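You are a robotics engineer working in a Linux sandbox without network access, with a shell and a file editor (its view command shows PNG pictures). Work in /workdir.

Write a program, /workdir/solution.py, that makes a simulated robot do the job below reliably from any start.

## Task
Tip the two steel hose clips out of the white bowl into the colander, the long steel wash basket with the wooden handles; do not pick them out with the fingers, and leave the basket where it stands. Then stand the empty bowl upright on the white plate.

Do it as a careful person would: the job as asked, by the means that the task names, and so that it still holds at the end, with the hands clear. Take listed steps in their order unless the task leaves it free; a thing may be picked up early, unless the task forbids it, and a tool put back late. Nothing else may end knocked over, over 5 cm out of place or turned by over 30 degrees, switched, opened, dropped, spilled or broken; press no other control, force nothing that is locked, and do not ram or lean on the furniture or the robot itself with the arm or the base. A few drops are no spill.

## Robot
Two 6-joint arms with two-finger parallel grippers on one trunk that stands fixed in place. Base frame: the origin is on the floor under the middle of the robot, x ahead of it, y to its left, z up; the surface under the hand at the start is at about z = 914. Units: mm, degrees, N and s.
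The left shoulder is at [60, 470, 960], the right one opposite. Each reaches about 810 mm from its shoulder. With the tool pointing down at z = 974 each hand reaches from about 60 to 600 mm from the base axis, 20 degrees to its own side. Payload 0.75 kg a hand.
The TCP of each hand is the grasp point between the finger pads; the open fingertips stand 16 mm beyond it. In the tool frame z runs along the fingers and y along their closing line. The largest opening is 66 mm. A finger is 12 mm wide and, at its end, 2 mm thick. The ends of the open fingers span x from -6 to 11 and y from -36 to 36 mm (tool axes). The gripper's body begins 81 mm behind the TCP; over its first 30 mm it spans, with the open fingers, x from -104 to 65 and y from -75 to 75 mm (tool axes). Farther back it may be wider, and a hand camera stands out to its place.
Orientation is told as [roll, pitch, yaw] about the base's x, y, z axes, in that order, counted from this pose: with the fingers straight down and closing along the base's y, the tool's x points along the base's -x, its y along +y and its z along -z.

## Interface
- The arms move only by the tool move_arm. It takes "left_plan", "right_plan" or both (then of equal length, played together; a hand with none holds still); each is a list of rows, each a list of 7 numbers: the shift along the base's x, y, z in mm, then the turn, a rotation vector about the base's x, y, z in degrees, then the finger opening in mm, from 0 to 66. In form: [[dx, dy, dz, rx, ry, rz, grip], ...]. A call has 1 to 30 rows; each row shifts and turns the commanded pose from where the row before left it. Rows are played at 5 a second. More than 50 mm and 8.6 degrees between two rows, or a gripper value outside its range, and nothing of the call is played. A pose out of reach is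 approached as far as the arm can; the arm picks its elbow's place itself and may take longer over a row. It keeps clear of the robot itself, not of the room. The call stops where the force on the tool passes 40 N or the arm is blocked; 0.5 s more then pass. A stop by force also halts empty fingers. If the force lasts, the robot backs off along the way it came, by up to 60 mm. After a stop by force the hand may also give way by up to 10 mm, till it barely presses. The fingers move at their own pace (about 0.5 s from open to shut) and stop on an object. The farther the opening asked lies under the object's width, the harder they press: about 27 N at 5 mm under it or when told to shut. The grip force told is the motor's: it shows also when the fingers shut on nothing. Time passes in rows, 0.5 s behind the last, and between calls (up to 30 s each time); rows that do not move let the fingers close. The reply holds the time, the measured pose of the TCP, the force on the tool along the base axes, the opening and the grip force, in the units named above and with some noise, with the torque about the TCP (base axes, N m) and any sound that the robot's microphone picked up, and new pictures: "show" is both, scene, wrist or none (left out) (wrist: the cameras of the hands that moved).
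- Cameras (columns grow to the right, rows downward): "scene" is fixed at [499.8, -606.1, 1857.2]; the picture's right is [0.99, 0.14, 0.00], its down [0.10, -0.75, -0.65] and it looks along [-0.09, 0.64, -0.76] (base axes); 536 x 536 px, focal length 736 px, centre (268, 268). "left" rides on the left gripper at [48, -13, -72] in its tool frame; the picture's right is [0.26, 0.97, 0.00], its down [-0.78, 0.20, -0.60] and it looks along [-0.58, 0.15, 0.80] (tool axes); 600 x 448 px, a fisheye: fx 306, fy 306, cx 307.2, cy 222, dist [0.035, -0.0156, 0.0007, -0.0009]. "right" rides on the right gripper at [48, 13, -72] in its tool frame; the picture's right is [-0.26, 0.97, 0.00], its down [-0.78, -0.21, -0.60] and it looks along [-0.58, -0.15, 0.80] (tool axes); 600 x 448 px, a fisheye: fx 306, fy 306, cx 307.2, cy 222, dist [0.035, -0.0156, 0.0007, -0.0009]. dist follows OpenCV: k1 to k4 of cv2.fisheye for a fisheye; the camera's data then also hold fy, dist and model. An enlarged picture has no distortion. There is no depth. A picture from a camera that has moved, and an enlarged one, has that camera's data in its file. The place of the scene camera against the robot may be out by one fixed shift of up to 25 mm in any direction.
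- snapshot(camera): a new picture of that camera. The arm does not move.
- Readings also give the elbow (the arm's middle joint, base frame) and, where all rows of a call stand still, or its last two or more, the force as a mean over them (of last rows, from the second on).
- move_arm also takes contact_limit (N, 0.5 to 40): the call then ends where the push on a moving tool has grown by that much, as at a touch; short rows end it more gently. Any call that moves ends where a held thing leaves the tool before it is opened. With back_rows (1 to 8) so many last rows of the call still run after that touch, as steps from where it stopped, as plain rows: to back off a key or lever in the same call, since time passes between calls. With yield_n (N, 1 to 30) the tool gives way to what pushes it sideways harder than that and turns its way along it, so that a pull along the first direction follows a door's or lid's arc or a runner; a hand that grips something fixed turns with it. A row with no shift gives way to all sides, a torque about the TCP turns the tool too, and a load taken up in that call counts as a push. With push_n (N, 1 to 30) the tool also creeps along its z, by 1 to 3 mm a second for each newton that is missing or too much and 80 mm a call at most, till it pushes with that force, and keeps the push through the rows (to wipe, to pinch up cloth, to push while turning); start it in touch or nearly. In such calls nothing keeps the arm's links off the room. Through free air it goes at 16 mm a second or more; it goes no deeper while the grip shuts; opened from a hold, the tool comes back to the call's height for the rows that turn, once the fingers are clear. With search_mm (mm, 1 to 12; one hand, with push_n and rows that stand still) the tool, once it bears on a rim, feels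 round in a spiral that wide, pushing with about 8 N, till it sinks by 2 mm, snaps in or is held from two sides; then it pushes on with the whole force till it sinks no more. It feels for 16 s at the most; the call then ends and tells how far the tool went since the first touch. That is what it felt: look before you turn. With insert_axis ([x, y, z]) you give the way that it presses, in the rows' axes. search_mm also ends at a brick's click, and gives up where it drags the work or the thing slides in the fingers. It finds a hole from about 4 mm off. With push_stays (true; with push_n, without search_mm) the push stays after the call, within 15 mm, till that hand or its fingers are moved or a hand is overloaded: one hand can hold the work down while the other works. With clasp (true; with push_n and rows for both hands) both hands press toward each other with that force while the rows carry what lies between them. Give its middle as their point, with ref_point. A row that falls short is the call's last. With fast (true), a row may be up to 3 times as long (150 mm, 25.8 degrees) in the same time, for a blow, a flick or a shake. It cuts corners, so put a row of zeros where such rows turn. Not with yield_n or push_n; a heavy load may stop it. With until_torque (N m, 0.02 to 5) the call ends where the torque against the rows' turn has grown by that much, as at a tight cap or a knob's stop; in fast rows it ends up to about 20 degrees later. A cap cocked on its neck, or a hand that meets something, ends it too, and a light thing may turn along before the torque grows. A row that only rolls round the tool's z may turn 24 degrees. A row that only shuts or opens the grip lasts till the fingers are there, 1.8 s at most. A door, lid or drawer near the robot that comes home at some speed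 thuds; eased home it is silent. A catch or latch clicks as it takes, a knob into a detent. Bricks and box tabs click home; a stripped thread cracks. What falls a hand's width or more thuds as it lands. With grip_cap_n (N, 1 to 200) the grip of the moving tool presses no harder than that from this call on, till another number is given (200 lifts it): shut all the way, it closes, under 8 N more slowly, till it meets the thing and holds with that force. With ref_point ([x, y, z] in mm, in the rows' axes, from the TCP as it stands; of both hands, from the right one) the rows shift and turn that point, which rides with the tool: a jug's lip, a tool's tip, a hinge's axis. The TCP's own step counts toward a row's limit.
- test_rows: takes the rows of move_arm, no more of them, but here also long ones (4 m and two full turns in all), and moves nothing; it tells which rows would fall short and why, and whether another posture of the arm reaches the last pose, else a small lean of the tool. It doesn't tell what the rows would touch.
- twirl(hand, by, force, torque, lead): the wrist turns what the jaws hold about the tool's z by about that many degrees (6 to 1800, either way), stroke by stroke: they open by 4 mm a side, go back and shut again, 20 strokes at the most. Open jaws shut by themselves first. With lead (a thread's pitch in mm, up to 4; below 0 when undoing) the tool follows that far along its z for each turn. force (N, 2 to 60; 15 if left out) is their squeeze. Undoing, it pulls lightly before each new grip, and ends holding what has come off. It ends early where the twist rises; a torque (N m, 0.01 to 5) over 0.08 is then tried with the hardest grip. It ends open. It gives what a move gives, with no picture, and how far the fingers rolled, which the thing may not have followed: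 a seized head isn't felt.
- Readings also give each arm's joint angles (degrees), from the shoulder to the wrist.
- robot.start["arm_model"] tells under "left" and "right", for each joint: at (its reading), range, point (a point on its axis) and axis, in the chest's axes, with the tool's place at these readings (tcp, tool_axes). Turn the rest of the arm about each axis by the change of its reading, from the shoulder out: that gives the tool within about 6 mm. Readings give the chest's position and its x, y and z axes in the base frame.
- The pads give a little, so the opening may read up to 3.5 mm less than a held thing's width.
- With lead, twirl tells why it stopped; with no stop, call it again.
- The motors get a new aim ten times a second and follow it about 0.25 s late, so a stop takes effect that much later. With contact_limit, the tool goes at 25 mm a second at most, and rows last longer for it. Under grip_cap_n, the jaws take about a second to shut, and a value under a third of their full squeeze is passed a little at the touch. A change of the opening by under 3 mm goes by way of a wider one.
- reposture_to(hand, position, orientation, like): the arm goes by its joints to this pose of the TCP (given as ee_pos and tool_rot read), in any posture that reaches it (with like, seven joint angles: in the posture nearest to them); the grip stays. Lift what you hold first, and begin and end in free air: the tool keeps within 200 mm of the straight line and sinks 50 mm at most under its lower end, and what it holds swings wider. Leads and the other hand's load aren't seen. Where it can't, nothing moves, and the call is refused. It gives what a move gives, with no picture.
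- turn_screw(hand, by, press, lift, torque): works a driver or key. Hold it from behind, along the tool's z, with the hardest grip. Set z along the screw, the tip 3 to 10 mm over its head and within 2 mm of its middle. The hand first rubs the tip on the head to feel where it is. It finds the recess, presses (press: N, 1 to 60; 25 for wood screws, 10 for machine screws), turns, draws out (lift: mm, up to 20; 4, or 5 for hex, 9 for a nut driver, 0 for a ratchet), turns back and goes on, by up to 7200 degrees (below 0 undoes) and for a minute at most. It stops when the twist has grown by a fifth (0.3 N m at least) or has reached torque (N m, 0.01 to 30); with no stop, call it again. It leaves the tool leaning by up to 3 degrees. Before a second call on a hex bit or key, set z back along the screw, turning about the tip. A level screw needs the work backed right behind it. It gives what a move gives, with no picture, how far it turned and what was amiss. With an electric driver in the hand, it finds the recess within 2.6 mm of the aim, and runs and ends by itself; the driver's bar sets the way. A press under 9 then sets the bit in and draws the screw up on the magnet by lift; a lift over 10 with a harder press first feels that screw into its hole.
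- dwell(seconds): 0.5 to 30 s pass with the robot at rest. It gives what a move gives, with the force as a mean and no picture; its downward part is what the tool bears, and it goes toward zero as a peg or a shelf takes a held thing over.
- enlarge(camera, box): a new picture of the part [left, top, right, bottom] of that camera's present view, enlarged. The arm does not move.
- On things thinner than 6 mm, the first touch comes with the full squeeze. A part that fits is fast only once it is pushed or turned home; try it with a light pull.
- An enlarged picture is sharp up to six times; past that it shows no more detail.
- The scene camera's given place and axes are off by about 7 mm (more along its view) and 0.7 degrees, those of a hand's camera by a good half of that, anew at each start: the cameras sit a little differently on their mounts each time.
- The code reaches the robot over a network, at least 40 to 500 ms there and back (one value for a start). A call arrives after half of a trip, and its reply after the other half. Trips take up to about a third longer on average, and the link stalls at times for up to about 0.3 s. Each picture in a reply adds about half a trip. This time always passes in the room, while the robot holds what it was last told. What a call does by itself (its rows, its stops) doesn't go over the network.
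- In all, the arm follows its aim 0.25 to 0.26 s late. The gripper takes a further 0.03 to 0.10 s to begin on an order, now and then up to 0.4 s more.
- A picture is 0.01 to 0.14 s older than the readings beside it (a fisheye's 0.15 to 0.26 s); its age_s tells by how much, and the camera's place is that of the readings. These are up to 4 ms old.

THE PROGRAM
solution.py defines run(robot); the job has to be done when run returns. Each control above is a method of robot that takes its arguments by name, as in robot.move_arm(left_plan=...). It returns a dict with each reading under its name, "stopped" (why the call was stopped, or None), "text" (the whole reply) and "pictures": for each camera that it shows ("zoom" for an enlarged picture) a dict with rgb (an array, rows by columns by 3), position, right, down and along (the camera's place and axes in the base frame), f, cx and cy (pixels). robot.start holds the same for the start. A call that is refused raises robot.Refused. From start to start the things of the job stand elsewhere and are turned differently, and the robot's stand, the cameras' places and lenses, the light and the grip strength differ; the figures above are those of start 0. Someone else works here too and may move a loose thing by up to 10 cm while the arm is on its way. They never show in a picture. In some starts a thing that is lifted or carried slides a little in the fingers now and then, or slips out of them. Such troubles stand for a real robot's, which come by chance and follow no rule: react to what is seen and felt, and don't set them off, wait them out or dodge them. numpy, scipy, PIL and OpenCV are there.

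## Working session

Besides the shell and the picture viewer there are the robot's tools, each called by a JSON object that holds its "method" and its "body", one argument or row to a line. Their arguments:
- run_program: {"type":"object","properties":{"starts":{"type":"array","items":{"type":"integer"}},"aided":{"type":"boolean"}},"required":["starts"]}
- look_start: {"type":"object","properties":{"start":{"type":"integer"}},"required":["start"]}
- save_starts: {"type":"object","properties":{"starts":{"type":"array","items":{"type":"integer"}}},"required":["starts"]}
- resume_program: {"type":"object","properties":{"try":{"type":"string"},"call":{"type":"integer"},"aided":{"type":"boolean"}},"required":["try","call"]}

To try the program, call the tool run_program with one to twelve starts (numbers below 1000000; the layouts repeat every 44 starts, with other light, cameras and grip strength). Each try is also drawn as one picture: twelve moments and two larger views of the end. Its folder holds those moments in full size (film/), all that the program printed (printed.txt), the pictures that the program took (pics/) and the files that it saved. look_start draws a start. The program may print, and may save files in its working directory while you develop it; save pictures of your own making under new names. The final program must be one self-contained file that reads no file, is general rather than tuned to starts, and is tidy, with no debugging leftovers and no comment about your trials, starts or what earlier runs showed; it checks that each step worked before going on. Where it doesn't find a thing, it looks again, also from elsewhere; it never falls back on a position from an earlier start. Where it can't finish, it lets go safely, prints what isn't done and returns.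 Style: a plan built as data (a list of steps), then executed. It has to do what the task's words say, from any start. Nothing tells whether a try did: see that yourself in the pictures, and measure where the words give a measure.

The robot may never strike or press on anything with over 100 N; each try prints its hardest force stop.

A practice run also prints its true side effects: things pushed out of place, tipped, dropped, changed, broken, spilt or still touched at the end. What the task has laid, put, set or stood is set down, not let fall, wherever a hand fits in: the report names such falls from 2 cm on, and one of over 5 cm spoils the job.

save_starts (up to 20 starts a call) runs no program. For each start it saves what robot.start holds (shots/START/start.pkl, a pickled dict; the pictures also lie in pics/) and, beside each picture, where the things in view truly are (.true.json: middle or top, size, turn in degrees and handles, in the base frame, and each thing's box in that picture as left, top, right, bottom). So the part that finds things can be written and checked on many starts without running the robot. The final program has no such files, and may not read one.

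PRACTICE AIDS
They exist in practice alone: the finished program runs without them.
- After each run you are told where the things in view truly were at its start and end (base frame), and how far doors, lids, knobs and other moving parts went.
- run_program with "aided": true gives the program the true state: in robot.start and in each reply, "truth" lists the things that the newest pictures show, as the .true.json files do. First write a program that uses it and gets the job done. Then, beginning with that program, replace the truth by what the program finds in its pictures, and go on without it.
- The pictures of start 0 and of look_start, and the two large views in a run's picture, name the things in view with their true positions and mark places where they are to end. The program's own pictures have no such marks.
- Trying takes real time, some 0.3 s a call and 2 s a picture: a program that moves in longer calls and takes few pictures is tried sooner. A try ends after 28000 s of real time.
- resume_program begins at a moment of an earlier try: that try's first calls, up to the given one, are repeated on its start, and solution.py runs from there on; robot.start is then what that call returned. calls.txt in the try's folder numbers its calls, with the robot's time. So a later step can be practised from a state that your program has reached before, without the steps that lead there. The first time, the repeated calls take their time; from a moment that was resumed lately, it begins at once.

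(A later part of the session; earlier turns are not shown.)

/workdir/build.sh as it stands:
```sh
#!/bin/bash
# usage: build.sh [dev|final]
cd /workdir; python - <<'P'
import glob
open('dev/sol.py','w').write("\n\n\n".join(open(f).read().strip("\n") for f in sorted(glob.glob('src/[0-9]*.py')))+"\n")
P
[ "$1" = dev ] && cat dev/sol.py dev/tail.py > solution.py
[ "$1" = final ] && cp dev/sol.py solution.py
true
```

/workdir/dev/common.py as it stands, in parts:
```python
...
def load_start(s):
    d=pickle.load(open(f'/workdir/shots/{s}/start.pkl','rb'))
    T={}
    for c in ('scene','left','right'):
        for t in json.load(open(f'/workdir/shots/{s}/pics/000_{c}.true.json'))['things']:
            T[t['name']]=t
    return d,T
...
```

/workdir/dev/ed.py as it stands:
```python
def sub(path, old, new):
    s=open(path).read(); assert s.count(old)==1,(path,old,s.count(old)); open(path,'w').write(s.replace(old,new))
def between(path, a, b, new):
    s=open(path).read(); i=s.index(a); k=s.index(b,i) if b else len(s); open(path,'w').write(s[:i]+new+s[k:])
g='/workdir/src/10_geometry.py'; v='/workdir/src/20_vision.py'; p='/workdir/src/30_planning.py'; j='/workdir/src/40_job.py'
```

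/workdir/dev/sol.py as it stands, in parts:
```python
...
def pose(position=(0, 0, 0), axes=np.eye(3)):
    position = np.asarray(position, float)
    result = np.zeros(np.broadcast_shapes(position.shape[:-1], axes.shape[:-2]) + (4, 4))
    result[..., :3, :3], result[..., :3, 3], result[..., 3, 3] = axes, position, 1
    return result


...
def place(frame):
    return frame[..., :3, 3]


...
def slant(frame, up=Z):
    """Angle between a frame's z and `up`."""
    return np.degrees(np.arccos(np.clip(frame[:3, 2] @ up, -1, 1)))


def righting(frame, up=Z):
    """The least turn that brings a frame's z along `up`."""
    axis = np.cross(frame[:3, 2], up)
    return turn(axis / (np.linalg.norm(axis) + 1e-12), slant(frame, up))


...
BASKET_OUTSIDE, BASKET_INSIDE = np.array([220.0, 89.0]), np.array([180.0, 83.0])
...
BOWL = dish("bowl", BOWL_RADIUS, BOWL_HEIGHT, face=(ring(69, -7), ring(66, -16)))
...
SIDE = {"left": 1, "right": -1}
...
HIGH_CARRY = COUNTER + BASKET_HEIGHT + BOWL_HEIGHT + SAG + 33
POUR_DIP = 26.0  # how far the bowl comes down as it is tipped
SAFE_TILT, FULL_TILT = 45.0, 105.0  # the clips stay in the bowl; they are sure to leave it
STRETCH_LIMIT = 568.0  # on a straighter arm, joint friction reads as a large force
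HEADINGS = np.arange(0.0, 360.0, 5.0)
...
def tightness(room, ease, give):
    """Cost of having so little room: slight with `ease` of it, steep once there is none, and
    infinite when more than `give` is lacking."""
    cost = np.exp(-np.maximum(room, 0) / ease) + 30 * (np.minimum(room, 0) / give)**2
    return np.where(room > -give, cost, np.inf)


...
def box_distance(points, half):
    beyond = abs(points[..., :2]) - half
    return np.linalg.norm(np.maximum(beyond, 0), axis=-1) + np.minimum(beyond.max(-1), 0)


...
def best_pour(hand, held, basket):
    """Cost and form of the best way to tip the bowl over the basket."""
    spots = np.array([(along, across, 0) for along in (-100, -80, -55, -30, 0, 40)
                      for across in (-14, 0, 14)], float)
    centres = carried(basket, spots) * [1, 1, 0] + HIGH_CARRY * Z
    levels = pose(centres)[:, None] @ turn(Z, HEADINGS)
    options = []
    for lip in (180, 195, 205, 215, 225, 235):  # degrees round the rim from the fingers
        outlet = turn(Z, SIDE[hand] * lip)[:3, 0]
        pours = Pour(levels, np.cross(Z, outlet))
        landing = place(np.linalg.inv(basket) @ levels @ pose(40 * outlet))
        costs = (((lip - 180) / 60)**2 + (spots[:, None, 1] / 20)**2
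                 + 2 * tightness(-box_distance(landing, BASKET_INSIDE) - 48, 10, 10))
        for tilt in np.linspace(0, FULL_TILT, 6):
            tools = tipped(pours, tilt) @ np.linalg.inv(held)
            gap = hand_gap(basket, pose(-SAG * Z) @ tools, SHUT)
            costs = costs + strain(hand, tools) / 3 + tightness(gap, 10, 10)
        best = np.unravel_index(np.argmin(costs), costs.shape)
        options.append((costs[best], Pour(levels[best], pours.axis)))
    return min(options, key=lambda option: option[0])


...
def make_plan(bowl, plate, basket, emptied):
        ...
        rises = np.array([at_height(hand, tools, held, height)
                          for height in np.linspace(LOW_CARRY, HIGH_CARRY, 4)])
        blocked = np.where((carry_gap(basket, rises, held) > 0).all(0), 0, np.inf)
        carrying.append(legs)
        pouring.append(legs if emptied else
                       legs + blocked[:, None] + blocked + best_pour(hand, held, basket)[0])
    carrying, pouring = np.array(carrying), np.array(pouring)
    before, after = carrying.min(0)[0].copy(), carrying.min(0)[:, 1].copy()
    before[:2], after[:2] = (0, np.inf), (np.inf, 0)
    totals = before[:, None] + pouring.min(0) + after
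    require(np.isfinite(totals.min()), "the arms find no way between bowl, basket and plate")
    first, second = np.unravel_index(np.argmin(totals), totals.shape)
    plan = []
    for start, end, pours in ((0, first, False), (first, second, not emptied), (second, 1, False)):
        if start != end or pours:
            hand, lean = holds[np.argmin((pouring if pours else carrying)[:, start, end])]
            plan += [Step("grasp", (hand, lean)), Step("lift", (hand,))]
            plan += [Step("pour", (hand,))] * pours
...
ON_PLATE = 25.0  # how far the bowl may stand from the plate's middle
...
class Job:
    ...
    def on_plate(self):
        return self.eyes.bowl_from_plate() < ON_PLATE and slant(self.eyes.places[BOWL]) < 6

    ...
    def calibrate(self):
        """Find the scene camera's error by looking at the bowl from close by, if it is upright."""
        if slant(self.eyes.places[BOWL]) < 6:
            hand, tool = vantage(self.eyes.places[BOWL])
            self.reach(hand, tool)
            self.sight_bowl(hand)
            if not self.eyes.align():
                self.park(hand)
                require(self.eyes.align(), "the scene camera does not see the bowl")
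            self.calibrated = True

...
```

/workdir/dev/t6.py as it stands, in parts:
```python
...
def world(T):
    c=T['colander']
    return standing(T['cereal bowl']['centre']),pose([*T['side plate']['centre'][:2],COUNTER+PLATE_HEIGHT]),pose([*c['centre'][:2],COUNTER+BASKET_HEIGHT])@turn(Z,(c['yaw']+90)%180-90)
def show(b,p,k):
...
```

{"method": "run_program", "body": {
  "starts": [193,237,281,325,221,265,231,275,191,235,192,195],
  "aided": true
}}

```text
start 193: the program ran to its end; ended at 134 s after 77 calls; force stops 0; side effects: none; picture: runs/018_start193/film.png
truly, at the start (base frame, mm): cereal bowl middle [520.0, 0.0, 948.0], turned -90.0 degrees; colander middle [520.0, -180.0, 963.0], turned 0.0 degrees; hose clip middle [518.0, -13.0, 930.0], turned -89.0 degrees; hose clip middle [522.0, 13.0, 930.0], turned -89.0 degrees; plate top [408.0, 225.0, 920.0], turned -156.0 degrees; side plate middle [408.0, 225.0, 924.0], turned -156.0 degrees; wood screw middle [645.0, -650.0, 968.0], slid to 0.0 (shut 0.0, open 24.0); sponge middle [635.0, 310.0, 930.0]; microfibre cloth middle [660.0, 563.0, 917.0], its own corners [[548.0, 675.0, 917.0], [547.0, 452.0, 917.0], [771.0, 450.0, 918.0], [773.0, 675.0, 918.0]], 100% lying open; timber cleat middle [645.0, -650.0, 933.0], turned -90.0 degrees
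truly, at the end (base frame, mm): cereal bowl middle [421.0, 230.0, 954.0], turned -80.0 degrees; colander middle [520.0, -180.0, 963.0], turned 0.0 degrees; hose clip middle [434.0, -207.0, 923.0], turned -128.0 degrees; hose clip middle [447.0, -183.0, 923.0], turned -128.0 degrees; plate top [408.0, 225.0, 920.0], turned -156.0 degrees; side plate middle [408.0, 225.0, 924.0], turned -156.0 degrees; sponge middle [635.0, 310.0, 930.0]; wood screw middle [645.0, -650.0, 968.0], slid to 0.0 (shut 0.0, open 24.0); microfibre cloth middle [660.0, 563.0, 917.0], its own corners [[548.0, 675.0, 917.0], [547.0, 452.0, 917.0], [771.0, 450.0, 918.0], [773.0, 675.0, 918.0]], 100% lying open; dishwasher start button middle [479.0, 525.0, 746.0], slid to -0.0 (shut 0.0, open 3.0); timber cleat middle [645.0, -650.0, 933.0], turned -90.0 degrees
truly, parts that move: wood screw slides from 0 (shut) to 24 (open) mm: 0 at the start, 0 to 0 on the way, 0 at the end; cloth drawer slides from 0 (shut) to 380 (open) mm: 0 at the start, 0 to 0 on the way, 0 at the end; tool drawer slides from 0 (shut) to 380 (open) mm: 0 at the start, 0 to 0 on the way, 0 at the end; dishwasher start button slides from 0 (shut) to 3 (open) mm: -0 at the start, -0 to -0 on the way, -0 at the end
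Done.

start 237: the program ran to its end; ended at 134 s after 81 calls; force stops 0; side effects: none; picture: runs/018_start237/film.png
truly, at the start (base frame, mm): cereal bowl middle [520.0, 0.0, 948.0], turned -90.0 degrees; colander middle [520.0, -180.0, 963.0], turned 0.0 degrees; hose clip middle [518.0, -13.0, 930.0], turned -89.0 degrees; hose clip middle [522.0, 13.0, 930.0], turned -89.0 degrees; plate top [408.0, 225.0, 920.0], turned -156.0 degrees; side plate middle [408.0, 225.0, 924.0], turned -156.0 degrees; wood screw middle [645.0, -650.0, 968.0], slid to 0.0 (shut 0.0, open 24.0); sponge middle [635.0, 310.0, 930.0]; microfibre cloth middle [660.0, 563.0, 917.0], its own corners [[548.0, 675.0, 917.0], [547.0, 452.0, 917.0], [771.0, 450.0, 918.0], [773.0, 675.0, 918.0]], 100% lying open; timber cleat middle [645.0, -650.0, 933.0], turned -90.0 degrees
truly, at the end (base frame, mm): cereal bowl middle [402.0, 225.0, 954.0], turned -109.0 degrees; colander middle [520.0, -180.0, 963.0], turned 0.0 degrees; hose clip middle [422.0, -215.0, 924.0], turned -105.0 degrees; hose clip middle [433.0, -190.0, 924.0], turned -105.0 degrees; plate top [408.0, 225.0, 920.0], turned -156.0 degrees; side plate middle [408.0, 225.0, 924.0], turned -156.0 degrees; sponge middle [635.0, 310.0, 930.0]; wood screw middle [645.0, -650.0, 968.0], slid to 0.0 (shut 0.0, open 24.0); microfibre cloth middle [660.0, 563.0, 917.0], its own corners [[548.0, 675.0, 917.0], [547.0, 452.0, 917.0], [771.0, 450.0, 918.0], [773.0, 675.0, 918.0]], 100% lying open
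truly, parts that move: wood screw slides from 0 (shut) to 24 (open) mm: 0 at the start, 0 to 0 on the way, 0 at the end; cloth drawer slides from 0 (shut) to 380 (open) mm: 0 at the start, 0 to 0 on the way, 0 at the end; tool drawer slides from 0 (shut) to 380 (open) mm: 0 at the start, 0 to 0 on the way, 0 at the end; dishwasher start button slides from 0 (shut) to 3 (open) mm: -0 at the start, -0 to -0 on the way, -0 at the end
Done.

start 281: the program ran to its end; ended at 134 s after 76 calls; force stops 0; side effects: none; picture: runs/018_start281/film.png
truly, at the start (base frame, mm): cereal bowl middle [520.0, 0.0, 948.0], turned -90.0 degrees; colander middle [520.0, -180.0, 963.0], turned 0.0 degrees; hose clip middle [518.0, -13.0, 930.0], turned -89.0 degrees; hose clip middle [522.0, 13.0, 930.0], turned -89.0 degrees; plate top [408.0, 225.0, 920.0], turned -156.0 degrees; side plate middle [408.0, 225.0, 924.0], turned -156.0 degrees; wood screw middle [645.0, -650.0, 968.0], slid to 0.0 (shut 0.0, open 24.0); sponge middle [635.0, 310.0, 930.0]; microfibre cloth middle [660.0, 563.0, 917.0], its own corners [[548.0, 675.0, 917.0], [547.0, 452.0, 917.0], [771.0, 450.0, 918.0], [773.0, 675.0, 918.0]], 100% lying open; timber cleat middle [645.0, -650.0, 933.0], turned -90.0 degrees
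truly, at the end (base frame, mm): cereal bowl middle [404.0, 231.0, 954.0], turned -87.0 degrees; colander middle [520.0, -180.0, 963.0], turned 0.0 degrees; hose clip middle [471.0, -241.0, 923.0], turned -81.0 degrees; hose clip middle [463.0, -215.0, 923.0], turned -81.0 degrees; plate top [408.0, 225.0, 920.0], turned -156.0 degrees; side plate middle [408.0, 225.0, 924.0], turned -156.0 degrees; sponge middle [635.0, 310.0, 930.0]; wood screw middle [645.0, -650.0, 968.0], slid to 0.0 (shut 0.0, open 24.0); microfibre cloth middle [660.0, 563.0, 917.0], its own corners [[548.0, 675.0, 917.0], [547.0, 452.0, 917.0], [771.0, 450.0, 918.0], [773.0, 675.0, 918.0]], 100% lying open; dishwasher start button middle [479.0, 525.0, 746.0], slid to -0.0 (shut 0.0, open 3.0)
truly, parts that move: wood screw slides from 0 (shut) to 24 (open) mm: 0 at the start, 0 to 0 on the way, 0 at the end; cloth drawer slides from 0 (shut) to 380 (open) mm: 0 at the start, 0 to 0 on the way, 0 at the end; tool drawer slides from 0 (shut) to 380 (open) mm: 0 at the start, 0 to 0 on the way, 0 at the end; dishwasher start button slides from 0 (shut) to 3 (open) mm: -0 at the start, -0 to -0 on the way, -0 at the end
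Done.

start 325: the program ran to its end; ended at 148 s after 88 calls; force stops 0; side effects: none; picture: runs/018_start325/film.png
truly, at the start (base frame, mm): cereal bowl middle [520.0, 0.0, 948.0], turned -90.0 degrees; colander middle [520.0, -180.0, 963.0], turned 0.0 degrees; hose clip middle [518.0, -13.0, 930.0], turned -89.0 degrees; hose clip middle [522.0, 13.0, 930.0], turned -89.0 degrees; plate top [408.0, 225.0, 920.0], turned -156.0 degrees; side plate middle [408.0, 225.0, 924.0], turned -156.0 degrees; sponge middle [635.0, 310.0, 930.0]; microfibre cloth middle [660.0, 563.0, 917.0], its own corners [[548.0, 675.0, 917.0], [547.0, 452.0, 917.0], [771.0, 450.0, 918.0], [773.0, 675.0, 918.0]], 100% lying open; timber cleat middle [645.0, -650.0, 933.0], turned -90.0 degrees
truly, at the end (base frame, mm): cereal bowl middle [398.0, 227.0, 954.0], turned -93.0 degrees; colander middle [520.0, -180.0, 963.0], turned 0.0 degrees; hose clip middle [425.0, -192.0, 923.0], turned -140.0 degrees; hose clip middle [442.0, -171.0, 923.0], turned -140.0 degrees; plate top [408.0, 225.0, 920.0], turned -156.0 degrees; side plate middle [408.0, 225.0, 924.0], turned -156.0 degrees; sponge middle [635.0, 310.0, 930.0]; wood screw middle [645.0, -650.0, 968.0], slid to 0.0 (shut 0.0, open 24.0); microfibre cloth middle [660.0, 563.0, 917.0], its own corners [[548.0, 675.0, 917.0], [547.0, 452.0, 917.0], [771.0, 450.0, 918.0], [773.0, 675.0, 918.0]], 100% lying open
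truly, parts that move: cloth drawer slides from 0 (shut) to 380 (open) mm: 0 at the start, 0 to 0 on the way, 0 at the end; tool drawer slides from 0 (shut) to 380 (open) mm: 0 at the start, 0 to 0 on the way, 0 at the end; wood screw slides from 0 (shut) to 24 (open) mm: 0 at the start, 0 to 0 on the way, 0 at the end
Done.

start 221: the program ran to its end; ended at 202 s after 118 calls; force stops 0; side effects: none; picture: runs/018_start221/film.png
truly, at the start (base frame, mm): cereal bowl middle [620.0, 0.0, 948.0], turned -90.0 degrees; colander middle [594.0, -239.0, 963.0], turned -163.0 degrees; hose clip middle [618.0, -13.0, 930.0], turned -89.0 degrees; hose clip middle [622.0, 13.0, 930.0], turned -89.0 degrees; plate top [531.0, 274.0, 920.0], turned -101.0 degrees; side plate middle [531.0, 274.0, 924.0], turned -101.0 degrees
truly, at the end (base frame, mm): cereal bowl middle [534.0, 269.0, 954.0], turned -61.0 degrees; colander middle [594.0, -239.0, 963.0], turned -163.0 degrees; hose clip middle [517.0, -301.0, 923.0], turned -116.0 degrees; hose clip middle [524.0, -276.0, 923.0], turned -116.0 degrees; plate top [531.0, 274.0, 920.0], turned -101.0 degrees; side plate middle [531.0, 274.0, 924.0], turned -101.0 degrees
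truly, parts that move: cloth drawer slides from 0 (shut) to 380 (open) mm: 0 at the start, 0 to 0 on the way, 0 at the end; tool drawer slides from 0 (shut) to 380 (open) mm: 0 at the start, 0 to 0 on the way, 0 at the end; dishwasher start button slides from 0 (shut) to 3 (open) mm: -0 at the start, -0 to -0 on the way, -0 at the end
Setback: the bowl has moved.
Done.

start 265: the program ran to its end; ended at 158 s after 91 calls; force stops 0; side effects: none; picture: runs/018_start265/film.png
truly, at the start (base frame, mm): cereal bowl middle [620.0, 0.0, 948.0], turned -90.0 degrees; colander middle [594.0, -239.0, 963.0], turned -163.0 degrees; hose clip middle [618.0, -13.0, 930.0], turned -89.0 degrees; hose clip middle [622.0, 13.0, 930.0], turned -89.0 degrees; plate top [531.0, 274.0, 920.0], turned -101.0 degrees; side plate middle [531.0, 274.0, 924.0], turned -101.0 degrees
truly, at the end (base frame, mm): cereal bowl middle [533.0, 274.0, 954.0], turned -38.0 degrees; colander middle [594.0, -239.0, 963.0], turned -163.0 degrees; hose clip middle [607.0, -297.0, 923.0], turned -127.0 degrees; hose clip middle [620.0, -273.0, 923.0], turned -127.0 degrees; plate top [531.0, 274.0, 920.0], turned -101.0 degrees; side plate middle [531.0, 274.0, 924.0], turned -101.0 degrees
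truly, parts that move: tool drawer slides from 0 (shut) to 380 (open) mm: 0 at the start, 0 to 0 on the way, 0 at the end; cloth drawer slides from 0 (shut) to 380 (open) mm: 0 at the start, 0 to 0 on the way, 0 at the end; dishwasher start button slides from 0 (shut) to 3 (open) mm: -0 at the start, -0 to -0 on the way, -0 at the end
Setback: the bowl has moved.
Done.

start 231: the program ran to its end; ended at 123 s after 74 calls; force stops 0; side effects: none; picture: runs/018_start231/film.png
truly, at the start (base frame, mm): cereal bowl middle [520.0, 0.0, 948.0], turned -90.0 degrees; colander middle [490.0, -288.0, 963.0], turned 4.0 degrees; hose clip middle [518.0, -13.0, 930.0], turned -89.0 degrees; hose clip middle [522.0, 13.0, 930.0], turned -89.0 degrees; plate top [390.0, 241.0, 920.0], turned -6.0 degrees; side plate middle [390.0, 241.0, 924.0], turned -6.0 degrees; wood screw middle [645.0, -650.0, 968.0], slid to 0.0 (shut 0.0, open 24.0); sponge middle [635.0, 310.0, 930.0]; microfibre cloth middle [660.0, 563.0, 917.0], its own corners [[548.0, 675.0, 917.0], [547.0, 452.0, 917.0], [771.0, 450.0, 918.0], [773.0, 675.0, 918.0]], 100% lying open; timber cleat middle [645.0, -650.0, 933.0], turned -90.0 degrees
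truly, at the end (base frame, mm): cereal bowl middle [407.0, 240.0, 954.0], turned -83.0 degrees; colander middle [490.0, -288.0, 963.0], turned 4.0 degrees; hose clip middle [594.0, -333.0, 924.0], turned -63.0 degrees; hose clip middle [586.0, -308.0, 924.0], turned -63.0 degrees; plate top [390.0, 241.0, 920.0], turned -6.0 degrees; side plate middle [390.0, 241.0, 924.0], turned -6.0 degrees; sponge middle [635.0, 310.0, 930.0]; wood screw middle [645.0, -650.0, 968.0], slid to 0.0 (shut 0.0, open 24.0); microfibre cloth middle [660.0, 563.0, 917.0], its own corners [[548.0, 675.0, 917.0], [547.0, 452.0, 917.0], [771.0, 450.0, 918.0], [773.0, 675.0, 918.0]], 100% lying open
truly, parts that move: wood screw slides from 0 (shut) to 24 (open) mm: 0 at the start, 0 to 0 on the way, 0 at the end; cloth drawer slides from 0 (shut) to 380 (open) mm: 0 at the start, 0 to 0 on the way, 0 at the end; tool drawer slides from 0 (shut) to 380 (open) mm: 0 at the start, 0 to 0 on the way, 0 at the end
Done.

start 275: the program ran to its end; ended at 126 s after 74 calls; force stops 0; side effects: none; picture: runs/018_start275/film.png
truly, at the start (base frame, mm): cereal bowl middle [520.0, 0.0, 948.0], turned -90.0 degrees; colander middle [490.0, -288.0, 963.0], turned 4.0 degrees; hose clip middle [518.0, -13.0, 930.0], turned -89.0 degrees; hose clip middle [522.0, 13.0, 930.0], turned -89.0 degrees; plate top [390.0, 241.0, 920.0], turned -6.0 degrees; side plate middle [390.0, 241.0, 924.0], turned -6.0 degrees; wood screw middle [645.0, -650.0, 968.0], slid to 0.0 (shut 0.0, open 24.0); sponge middle [635.0, 310.0, 930.0]; microfibre cloth middle [660.0, 563.0, 917.0], its own corners [[548.0, 675.0, 917.0], [547.0, 452.0, 917.0], [771.0, 450.0, 918.0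], [773.0, 675.0, 918.0]], 100% lying open; timber cleat middle [645.0, -650.0, 933.0], turned -90.0 degrees
truly, at the end (base frame, mm): cereal bowl middle [392.0, 228.0, 954.0], turned -78.0 degrees; colander middle [490.0, -288.0, 963.0], turned 4.0 degrees; hose clip middle [447.0, -311.0, 923.0], turned -148.0 degrees; hose clip middle [468.0, -293.0, 923.0], turned -148.0 degrees; plate top [390.0, 241.0, 920.0], turned -6.0 degrees; side plate middle [390.0, 241.0, 924.0], turned -6.0 degrees; sponge middle [635.0, 310.0, 930.0]; wood screw middle [645.0, -650.0, 968.0], slid to 0.0 (shut 0.0, open 24.0); microfibre cloth middle [660.0, 563.0, 917.0], its own corners [[548.0, 675.0, 917.0], [547.0, 452.0, 917.0], [771.0, 450.0, 918.0], [773.0, 675.0, 918.0]], 100% lying open
truly, parts that move: wood screw slides from 0 (shut) to 24 (open) mm: 0 at the start, 0 to 0 on the way, 0 at the end; cloth drawer slides from 0 (shut) to 380 (open) mm: 0 at the start, 0 to 0 on the way, 0 at the end; tool drawer slides from 0 (shut) to 380 (open) mm: 0 at the start, 0 to 0 on the way, 0 at the end
Done.

start 191: the program ran to its end; ended at 100 s after 50 calls; force stops 0; side effects: none; picture: runs/018_start191/film.png
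truly, at the start (base frame, mm): cereal bowl middle [520.0, 150.0, 948.0], turned -90.0 degrees; colander middle [495.0, -113.0, 963.0], turned -7.0 degrees; hose clip middle [518.0, 137.0, 930.0], turned -89.0 degrees; hose clip middle [522.0, 163.0, 930.0], turned -89.0 degrees; plate top [443.0, 411.0, 920.0], turned 74.0 degrees; side plate middle [443.0, 411.0, 924.0], turned 74.0 degrees; wood screw middle [645.0, -500.0, 968.0], slid to 0.0 (shut 0.0, open 24.0); sponge middle [635.0, 460.0, 930.0]; timber cleat middle [645.0, -500.0, 933.0], turned -90.0 degrees
truly, at the end (base frame, mm): cereal bowl middle [442.0, 410.0, 954.0], turned -91.0 degrees; colander middle [495.0, -113.0, 963.0], turned -7.0 degrees; hose clip middle [452.0, -66.0, 923.0], turned -68.0 degrees; hose clip middle [438.0, -43.0, 923.0], turned -68.0 degrees; plate top [443.0, 411.0, 920.0], turned 74.0 degrees; side plate middle [443.0, 411.0, 924.0], turned 74.0 degrees; wood screw middle [645.0, -500.0, 968.0], slid to 0.0 (shut 0.0, open 24.0); sponge middle [635.0, 460.0, 930.0]; timber cleat middle [645.0, -500.0, 933.0], turned -90.0 degrees
truly, parts that move: wood screw slides from 0 (shut) to 24 (open) mm: 0 at the start, 0 to 0 on the way, 0 at the end; cloth drawer slides from 0 (shut) to 380 (open) mm: 0 at the start, 0 to 0 on the way, 0 at the end; tool drawer slides from 0 (shut) to 380 (open) mm: 0 at the start, 0 to 0 on the way, 0 at the end; dishwasher start button slides from 0 (shut) to 3 (open) mm: -0 at the start, -0 to -0 on the way, -0 at the end
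Done.

start 235: the program ran to its end; ended at 93 s after 50 calls; force stops 0; side effects: none; picture: runs/018_start235/film.png
truly, at the start (base frame, mm): cereal bowl middle [520.0, 150.0, 948.0], turned -90.0 degrees; colander middle [495.0, -113.0, 963.0], turned -7.0 degrees; hose clip middle [518.0, 137.0, 930.0], turned -89.0 degrees; hose clip middle [522.0, 163.0, 930.0], turned -89.0 degrees; plate top [443.0, 411.0, 920.0], turned 74.0 degrees; side plate middle [443.0, 411.0, 924.0], turned 74.0 degrees; wood screw middle [645.0, -500.0, 968.0], slid to 0.0 (shut 0.0, open 24.0); sponge middle [635.0, 460.0, 930.0]; timber cleat middle [645.0, -500.0, 933.0], turned -90.0 degrees
truly, at the end (base frame, mm): cereal bowl middle [446.0, 407.0, 954.0], turned -93.0 degrees; colander middle [495.0, -113.0, 963.0], turned -7.0 degrees; hose clip middle [453.0, -71.0, 923.0], turned -61.0 degrees; hose clip middle [437.0, -50.0, 923.0], turned -61.0 degrees; plate top [443.0, 411.0, 920.0], turned 74.0 degrees; side plate middle [443.0, 411.0, 924.0], turned 74.0 degrees; wood screw middle [645.0, -500.0, 968.0], slid to 0.0 (shut 0.0, open 24.0); sponge middle [635.0, 460.0, 930.0]; timber cleat middle [645.0, -500.0, 933.0], turned -90.0 degrees
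truly, parts that move: wood screw slides from 0 (shut) to 24 (open) mm: 0 at the start, 0 to 0 on the way, 0 at the end; cloth drawer slides from 0 (shut) to 380 (open) mm: 0 at the start, 0 to 0 on the way, 0 at the end; tool drawer slides from 0 (shut) to 380 (open) mm: 0 at the start, 0 to 0 on the way, 0 at the end; dishwasher start button slides from 0 (shut) to 3 (open) mm: -0 at the start, -0 to -0 on the way, -0 at the end
Done.

start 192: the program ran to its end; ended at 108 s after 50 calls; force stops 0; side effects: none; picture: runs/018_start192/film.png
truly, at the start (base frame, mm): cereal bowl middle [470.0, 150.0, 948.0], turned -90.0 degrees; colander middle [428.0, -97.0, 963.0], turned -2.0 degrees; hose clip middle [468.0, 137.0, 930.0], turned -89.0 degrees; hose clip middle [472.0, 163.0, 930.0], turned -89.0 degrees; plate top [389.0, 402.0, 920.0], turned 133.0 degrees; side plate middle [389.0, 402.0, 924.0], turned 133.0 degrees; wood screw middle [595.0, -500.0, 968.0], slid to 0.0 (shut 0.0, open 24.0); sponge middle [585.0, 460.0, 930.0]; timber cleat middle [595.0, -500.0, 933.0], turned -90.0 degrees; cross screwdriver middle [545.0, -750.0, 929.0], turned -86.0 degrees; spoon middle [605.0, -315.0, 923.0], turned -2.0 degrees
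truly, at the end (base frame, mm): cereal bowl middle [391.0, 404.0, 954.0], turned -103.0 degrees; colander middle [428.0, -97.0, 963.0], turned -2.0 degrees; hose clip middle [391.0, -92.0, 923.0], turned -5.0 degrees; hose clip middle [364.0, -93.0, 923.0], turned -5.0 degrees; plate top [389.0, 402.0, 920.0], turned 133.0 degrees; side plate middle [389.0, 402.0, 924.0], turned 133.0 degrees; wood screw middle [595.0, -500.0, 968.0], slid to 0.0 (shut 0.0, open 24.0); sponge middle [585.0, 460.0, 930.0]; timber cleat middle [595.0, -500.0, 933.0], turned -90.0 degrees; cross screwdriver middle [545.0, -750.0, 929.0], turned -86.0 degrees; spoon middle [605.0, -315.0, 923.0], turned -2.0 degrees
truly, parts that move: wood screw slides from 0 (shut) to 24 (open) mm: 0 at the start, 0 to 0 on the way, 0 at the end; cloth drawer slides from 0 (shut) to 380 (open) mm: 0 at the start, 0 to 0 on the way, 0 at the end; tool drawer slides from 0 (shut) to 380 (open) mm: 0 at the start, 0 to 0 on the way, 0 at the end
Done.

start 195: the program ran to its end; ended at 106 s after 50 calls; force stops 0; side effects: none; picture: runs/018_start195/film.png
truly, at the start (base frame, mm): cereal bowl middle [470.0, 150.0, 948.0], turned -90.0 degrees; colander middle [459.0, -33.0, 963.0], turned -179.0 degrees; hose clip middle [468.0, 137.0, 930.0], turned -89.0 degrees; hose clip middle [472.0, 163.0, 930.0], turned -89.0 degrees; plate top [336.0, 376.0, 920.0], turned 91.0 degrees; side plate middle [336.0, 376.0, 924.0], turned 91.0 degrees; wood screw middle [595.0, -500.0, 968.0], slid to 0.0 (shut 0.0, open 24.0); sponge middle [585.0, 460.0, 930.0]; timber cleat middle [595.0, -500.0, 933.0], turned -90.0 degrees; cross screwdriver middle [545.0, -750.0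, 929.0], turned -86.0 degrees; spoon middle [605.0, -315.0, 923.0], turned -2.0 degrees
truly, at the end (base frame, mm): cereal bowl middle [332.0, 380.0, 954.0], turned -121.0 degrees; colander middle [459.0, -33.0, 963.0], turned -179.0 degrees; hose clip middle [447.0, 17.0, 923.0], turned 46.0 degrees; hose clip middle [432.0, -5.0, 923.0], turned 46.0 degrees; plate top [336.0, 376.0, 920.0], turned 91.0 degrees; side plate middle [336.0, 376.0, 924.0], turned 91.0 degrees; wood screw middle [595.0, -500.0, 968.0], slid to 0.0 (shut 0.0, open 24.0); sponge middle [585.0, 460.0, 930.0]; timber cleat middle [595.0, -500.0, 933.0], turned -90.0 degrees; cross screwdriver middle [545.0, -750.0, 929.0], turned -86.0 degrees; spoon middle [605.0, -315.0, 923.0], turned -2.0 degrees
truly, parts that move: wood screw slides from 0 (shut) to 24 (open) mm: 0 at the start, 0 to 0 on the way, 0 at the end; cloth drawer slides from 0 (shut) to 380 (open) mm: 0 at the start, 0 to 0 on the way, 0 at the end; tool drawer slides from 0 (shut) to 380 (open) mm: 0 at the start, 0 to 0 on the way, 0 at the end; dishwasher start button slides from 0 (shut) to 3 (open) mm: -0 at the start, -0 to -0 on the way, -0 at the end
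Done.
```

```bash
cd /workdir && grep -h "  tip 1" runs/018_*/log.txt; grep -v "basket scene\|clutter\|  !" runs/018_start221/log.txt | cut -c1-130 | grep -E "PRINT|^[A-Z]|see|betw"; grep -B8 PRINT runs/018_start265/log.txt | grep -v "basket scene"| cut -c1-130 | head; tail -3 dev/t30.out
```

```text
  tip 105.0 bowl [-130.   -4.  144.] outlet [89. 45.] clips [-48.  41. -40.] [-65.  63. -40.]
  tip 105.0 bowl [-117.   -8.  148.] outlet [89. 45.] clips [-37.   4. -40.] [-64.   2. -40.]
  tip 105.0 bowl [-150.   37.  135.] outlet [ 71. -71.] clips [-86. -27. -40.] [-73.  -3. -40.]
  tip 105.0 bowl [-133.  -15.  143.] outlet [91. 41.] clips [-11.  50. -40.] [-27.  28. -40.]
  tip 105.0 bowl [-108.   32.  184.] outlet [ 31. -95.] clips [-92. -37. -40.] [-78. -15. -40.]
  tip 105.0 bowl [-27.  32. 153.] outlet [ 59. -81.] clips [101. -52. -39.] [ 94. -27. -39.]
  tip 105.0 bowl [-130.  -16.  142.] outlet [85. 53.] clips [-47.  37. -40.] [-65.  55. -40.]
  tip 105.0 bowl [-117.   37.  135.] outlet [ 71. -71.] clips [-98. -35. -39.] [-87. -10. -39.]
  tip 105.0 bowl [-34.  35. 180.] outlet [ 39. -92.] clips [ -5. -59. -40.] [ 15. -40. -40.]
  tip 105.0 bowl [-54.  36. 155.] outlet [ 52. -86.] clips [-44. -20. -40.] [-22.  -3. -40.]
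  tip 105.0 bowl [-119.   47.  130.] outlet [ 71. -71.] clips [-49. -61. -40.] [-57. -35. -40.]
  tip 105.0 bowl [-136.   36.  133.] outlet [ 71. -71.] clips [-95. -12. -40.] [-78.   9. -40.]
SURVEY 0.0
  see 2 bowl scene OK [605.   2. 981.] z -1 sl 0 sup 0.95 sh 1.00 True err [-15.   2.]
  see 3 plate scene OK [518. 275. 933.] z 2 sl 0 sup 0.97 sh 1.00 True err [-13.   1.]
CALIBRATE 0.0
  see 5 bowl wrist OK [629.   7. 984.] z -8 sl 5 sup 0.93 sh 0.83 True err [9. 7.]
  see 7 bowl scene OK [605.   2. 981.] z -5 sl 0 sup 0.92 sh 0.71 True err [-15.   2.]
PLAN [('grasp', 'left', 35), ('lift', 'left'), ('stand_on_counter', 'left', array([535.,  25., 981.])), ('release', 'left'), ('sig
GRASP 15.3
  see 9 bowl wrist OK [624.  10. 977.] z -8 sl 4 sup 0.94 sh 0.88 True err [ 4. 10.]
  see 11 bowl scene OK [630.   6. 981.] z 5 sl 0 sup 0.80 sh 0.78 True err [10.  6.]
  see 14 bowl wrist OK [625.  11. 979.] z -7 sl 5 sup 0.94 sh 0.76 True err [ 5. 11.]
  betw 16 [-3. -0. -4.] sl 2 sup 0.90 sh 0.53
  betw 19 [-6. -1. -4.] sl 2 sup 0.92 sh 0.48
LIFT 33.5
STAND_ON_COUNTER 36.8
RELEASE 44.9
  see 31 bowl wrist OK [529.  25. 981.] z -6 sl 5 sup 0.96 sh 0.82 True err [4. 8.]
GRASP 54.2
  see 34 bowl wrist OK [520.  24. 978.] z 5 sl 7 sup 0.96 sh 0.83 True err [-5.  7.]
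  see 36 bowl scene OK [527.  29. 981.] z -2 sl 0 sup 0.95 sh 1.00 True err [ 2. 12.]
  see 39 bowl wrist OK [518.  31. 981.] z 6 sl 7 sup 0.95 sh 0.68 True err [-7. 14.]
  betw 41 [-2. -2. -1.] sl 2 sup 0.93 sh 0.52
  betw 43 [ 1. -3.  4.] sl 4 sup 0.81 sh 0.35
LIFT 69.0
POUR 72.2
STAND_ON_COUNTER 102.1
RELEASE 112.1
  see 66 bowl wrist OK [541.  20. 978.] z 4 sl 7 sup 0.96 sh 0.87 True err [-4.  8.]
GRASP 121.6
  see 69 bowl wrist OK [547.  22. 979.] z -6 sl 4 sup 0.93 sh 0.88 True err [ 2. 10.]
  see 71 bowl scene OK [539.  21. 981.] z -1 sl 0 sup 0.82 sh 0.78 True err [-6.  9.]
  see 74 bowl wrist OK [515. -19. 980.] z -2 sl 5 sup 0.94 sh 0.63 True err [ 8. 11.]
PRINT Setback: the bowl has moved.
SURVEY 137.9
  see 79 bowl scene OK [509. -18. 981.] z -2 sl 0 sup 0.95 sh 1.00 True err [ 2. 12.]
  see 80 plate scene OK [535. 282. 933.] z -2 sl 0 sup 0.97 sh 1.00 True err [4. 8.]
CALIBRATE 137.9
  see 82 bowl wrist OK [503. -23. 974.] z -1 sl 7 sup 0.91 sh 0.85 True err [-4.  7.]
  see 84 bowl scene OK [509. -18. 981.] z -0 sl 0 sup 0.95 sh 1.00 True err [ 2. 12.]
PLAN [('grasp', 'left', 25), ('lift', 'left'), ('stand_on_plate', 'left'), ('release', 'left'), ('sight_bowl', 'left'), ('park', '
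GRASP 154.5
  see 87 bowl wrist OK [510. -19. 978.] z -7 sl 3 sup 0.92 sh 0.87 True err [ 3. 11.]
  see 89 bowl scene OK [502. -19. 981.] z -12 sl 0 sup 0.90 sh 0.62 True err [-5. 11.]
  see 92 bowl wrist OK [513. -18. 979.] z -7 sl 5 sup 0.90 sh 0.79 True err [ 6. 12.]
  betw 94 [-2. -0. -2.] sl 1 sup 0.92 sh 0.55
  betw 96 [-6. -1. -3.] sl 1 sup 0.92 sh 0.41
LIFT 174.9
STAND_ON_PLATE 177.9
  see 104 plate scene OK [534. 284. 933.] z 1 sl 0 sup 0.86 sh 0.49 True err [ 3. 10.]
  see 110 plate scene OK [534. 284. 933.] z 4 sl 0 sup 0.73 sh 0.58 True err [ 3. 10.]
RELEASE 191.7
  see 114 bowl wrist OK [536. 274. 988.] z 3 sl 4 sup 0.95 sh 0.89 True err [2. 5.]
SURVEY 200.8
  see 117 bowl scene OK [538. 279. 981.] z 8 sl 0 sup 0.96 sh 1.00 True err [ 4. 10.]
  see 118 plate scene OK [535. 284. 933.] z 3 sl 0 sup 0.95 sh 0.77 True err [ 4. 10.]
PRINT Done.
END 200.8 real 399
  mv 47 l [ 466.   98. 1028.] e [0. 1. 1.] q [497. -25.  51. -89.] F 8 op 66.1 B [489.  -7. 948.] 0
  see 48 bowl wrist OK [492.  -2. 976.] z -5 sl 0 sup 0.94 sh 0.57 True err [3. 5.]
  clutter 48 0
PRINT Setback: the bowl has moved.
--
PRINT Done.
start 17 {0: array([ 0, 45,  5,  1]), 1: array([ 0, 46,  5]), 2: array([ 0, 40,  6,  5])}
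17 1 [ 93. -32.] [520.   0.] [501. 193.] [ 520. -180.] 0 gap 16
start 18 {0: array([ 0, 45,  8,  1]), 1: array([ 1, 47,  6]), 2: array([ 0, 40,  9,  5])}
```

```bash
cd /workdir && tail -6 dev/t30.out; python - <<'E'
import sys; sys.path.insert(0,'dev')
from ed import *
sub(p,'''    spots = np.array([(along, across, 0) for along in (-100, -80, -55, -30, 0, 40)
                      for across in (-14, 0, 14)], float)
''','''    spots = np.array([(along, SIDE[hand] * across, 0) for along in (-100, -80, -55, -30, 0, 40)
                      for across in (-28, -14, 0, 14)], float)
''')
sub(p,'''        landing = place(np.linalg.inv(basket) @ levels @ pose(40 * outlet))
        costs = (((lip - 180) / 60)**2 + (spots[:, None, 1] / 20)**2
                 + 2 * tightness(-box_distance(landing, BASKET_INSIDE) - 48, 10, 10))
''','''        stream = place(np.linalg.inv(basket) @ levels @ pose(THROW * outlet))
        costs = (((lip - 180) / 60)**2 + (stream[..., 1] / 15)**2
                 + 2 * tightness(-box_distance(stream, BASKET_INSIDE) - 55, 10, 10))
''')
sub(p,'''POUR_DIP = 26.0  # how far the bowl comes down as it is tipped
''','''POUR_DIP = 26.0  # how far the bowl comes down as it is tipped
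THROW = 33.0  # how far ahead of the bowl's middle the clips drop into the basket
''')
E
./build.sh dev; cd dev; OMP_NUM_THREADS=1 python t6.py | cut -c1-200
```

```text
start 14 {0: array([ 0, 36,  5,  1]), 1: array([ 0, 37,  5]), 2: array([ 0, 34,  5,  3])}
start 15 {0: array([ 0, 39,  5,  1]), 1: array([ 0, 40,  5]), 2: array([ 0, 37,  5,  3])}
start 16 {0: array([ 0, 42,  5,  1]), 1: array([ 0, 43,  5]), 2: array([ 0, 38,  5,  5])}
start 17 {0: array([ 0, 45,  5,  1]), 1: array([ 0, 46,  5]), 2: array([ 0, 40,  6,  5])}
17 1 [ 93. -32.] [520.   0.] [501. 193.] [ 520. -180.] 0 gap 16
start 18 {0: array([ 0, 45,  8,  1]), 1: array([ 1, 47,  6]), 2: array([ 0, 40,  9,  5])}
0  | l25 447/-35/38/-68 POUR c2.4 at [-100.  -14.] lip 235 dir 27 d 562 spin -114 plate 332/-42/69/-14
1  | r35 566/1/37/-134 POUR c0.9 at [-55.  28.] lip 155 dir -67 d 483 spin -142 ->[527.  49.] | l25 477/-25/35/-87 plate 383/-43/41/-53
2  | l25 447/-35/38/-68 POUR c4.1 at [-100.    0.] lip 235 dir 30 d 567 spin -115 plate 317/-41/71/-10
3  | l25 389/-43/40/-53 POUR c1.8 at [-100.  -14.] lip 225 dir 26 d 558 spin -129 plate 321/-40/73/-8
4  | l25 389/-43/40/-53 POUR c1.1 at [-100.  -14.] lip 225 dir 25 d 526 spin -126 plate 315/-41/72/-9
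5  | l25 398/-41/38/-57 POUR c2.6 at [-100.  -14.] lip 235 dir 31 d 563 spin -113 plate 320/-42/69/-13
6  | l25 413/-39/38/-62 POUR c1.9 at [-100.  -14.] lip 225 dir 30 d 565 spin -137 plate 314/-39/75/-5
7  | l25 389/-43/40/-53 POUR c1.7 at [-100.    0.] lip 225 dir 9 d 551 spin -126 plate 311/-40/73/-8
8  | l25 362/-44/39/-51 POUR c1.3 at [-100.  -14.] lip 225 dir 24 d 540 spin -132 plate 295/-36/79/0
9  | l25 389/-43/40/-53 POUR c1.1 at [-100.  -14.] lip 225 dir 25 d 526 spin -126 plate 307/-39/75/-5
10  | l25 362/-44/39/-51 POUR c1.6 at [-100.    0.] lip 225 dir 8 d 546 spin -123 plate 286/-35/81/2
11  | r25 505/-4/34/-119 POUR c0.9 at [ 0. 28.] lip 145 dir -59 d 447 spin -143 ->[440.  52.] | l25 425/-38/38/-64 plate 337/-45/62/-21
12  | l25 413/-39/38/-62 POUR c1.9 at [-100.  -14.] lip 225 dir 30 d 565 spin -137 plate 324/-40/73/-8
13  | l25 389/-43/40/-53 POUR c1.8 at [-100.  -14.] lip 225 dir 28 d 562 spin -137 plate 323/-40/73/-8
14  | l25 413/-39/38/-62 POUR c8.5 at [-100.   14.] lip 235 dir 25 d 570 spin -114 plate 324/-43/67/-15
15  | l25 423/-40/40/-59 POUR c6.2 at [-100.    0.] lip 235 dir 32 d 571 spin -112 plate 342/-43/67/-16
16  | l25 389/-43/40/-53 POUR c1.7 at [-100.  -14.] lip 225 dir 27 d 558 spin -136 plate 321/-40/74/-7
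17  | r15 530/16/47/-142 POUR c1.2 at [-30.  28.] lip 135 dir -50 d 500 spin -141 ->[465.  18.] | l25 458/-30/36/-77 plate 344/-46/57/-28
18  | l25 413/-39/38/-62 POUR c1.9 at [-100.  -14.] lip 225 dir 30 d 565 spin -137 plate 327/-43/67/-16
19  | l25 389/-43/40/-53 POUR c1.1 at [-100.  -14.] lip 225 dir 24 d 525 spin -128 plate 297/-37/79/-1
169.87453484535217
```

```bash
cd /workdir && tail -4 dev/t30.out; python - <<'E'
import sys; sys.path.insert(0,'dev')
from ed import *
sub(p,'BASKET_INSIDE) - 55, 10, 10))','BASKET_INSIDE) - 60, 10, 10))')
sub(p,'''    before[:2], after[:2] = (0, np.inf), (np.inf, 0)
''','''    last_resort = 30 if upright(bowl) else np.inf  # to stand the bowl where it came from
    before[:2], after[:2] = (0, np.inf), (after[0] + last_resort, 0)
''')
sub(g,'''def righting(frame, up=Z):''','''def upright(frame):
    return slant(frame) < 6


def righting(frame, up=Z):''')
sub(j,'< ON_PLATE and slant(self.eyes.places[BOWL]) < 6','< ON_PLATE and upright(self.eyes.places[BOWL])')
sub(j,'if slant(self.eyes.places[BOWL]) < 6:','if upright(self.eyes.places[BOWL]):')
E
./build.sh dev; cd dev; cat > t31.py <<'E'
from t6 import *
for s in (2,14,15):
    d,T=load_start(s);print(s,show(*world(T)))
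d,T=load_start(17); b,p,k=world(T); print(show(b,pose([93,-32,0])@p,k))
E
OMP_NUM_THREADS=1 python t31.py | cut -c1-220
```

```text
start 19 {0: array([ 0, 48,  8,  1]), 1: array([ 1, 50,  6]), 2: array([ 0, 43,  9,  5])}
0 [ 0 51  8  1]
1 [ 1 53  6]
2 [ 0 46  9  5]
2  | l25 447/-35/38/-68 POUR c4.4 at [-100.    0.] lip 235 dir 25 d 569 spin -112 plate 317/-41/71/-10
14  | l35 415/-54/45/-46 POUR c3.4 at [-100.  -14.] lip 225 dir 30 d 570 spin -121 plate 328/-47/73/-14
15  | l25 423/-40/40/-59 POUR c6.7 at [-100.    0.] lip 235 dir 32 d 571 spin -112 plate 342/-43/67/-16
 | r25 513/10/36/-141 POUR c1.1 at [-30.  28.] lip 145 dir -50 d 488 spin -150 ->[520.   0.] | l25 503/-19/37/-96 plate 386/-40/37/-60
```

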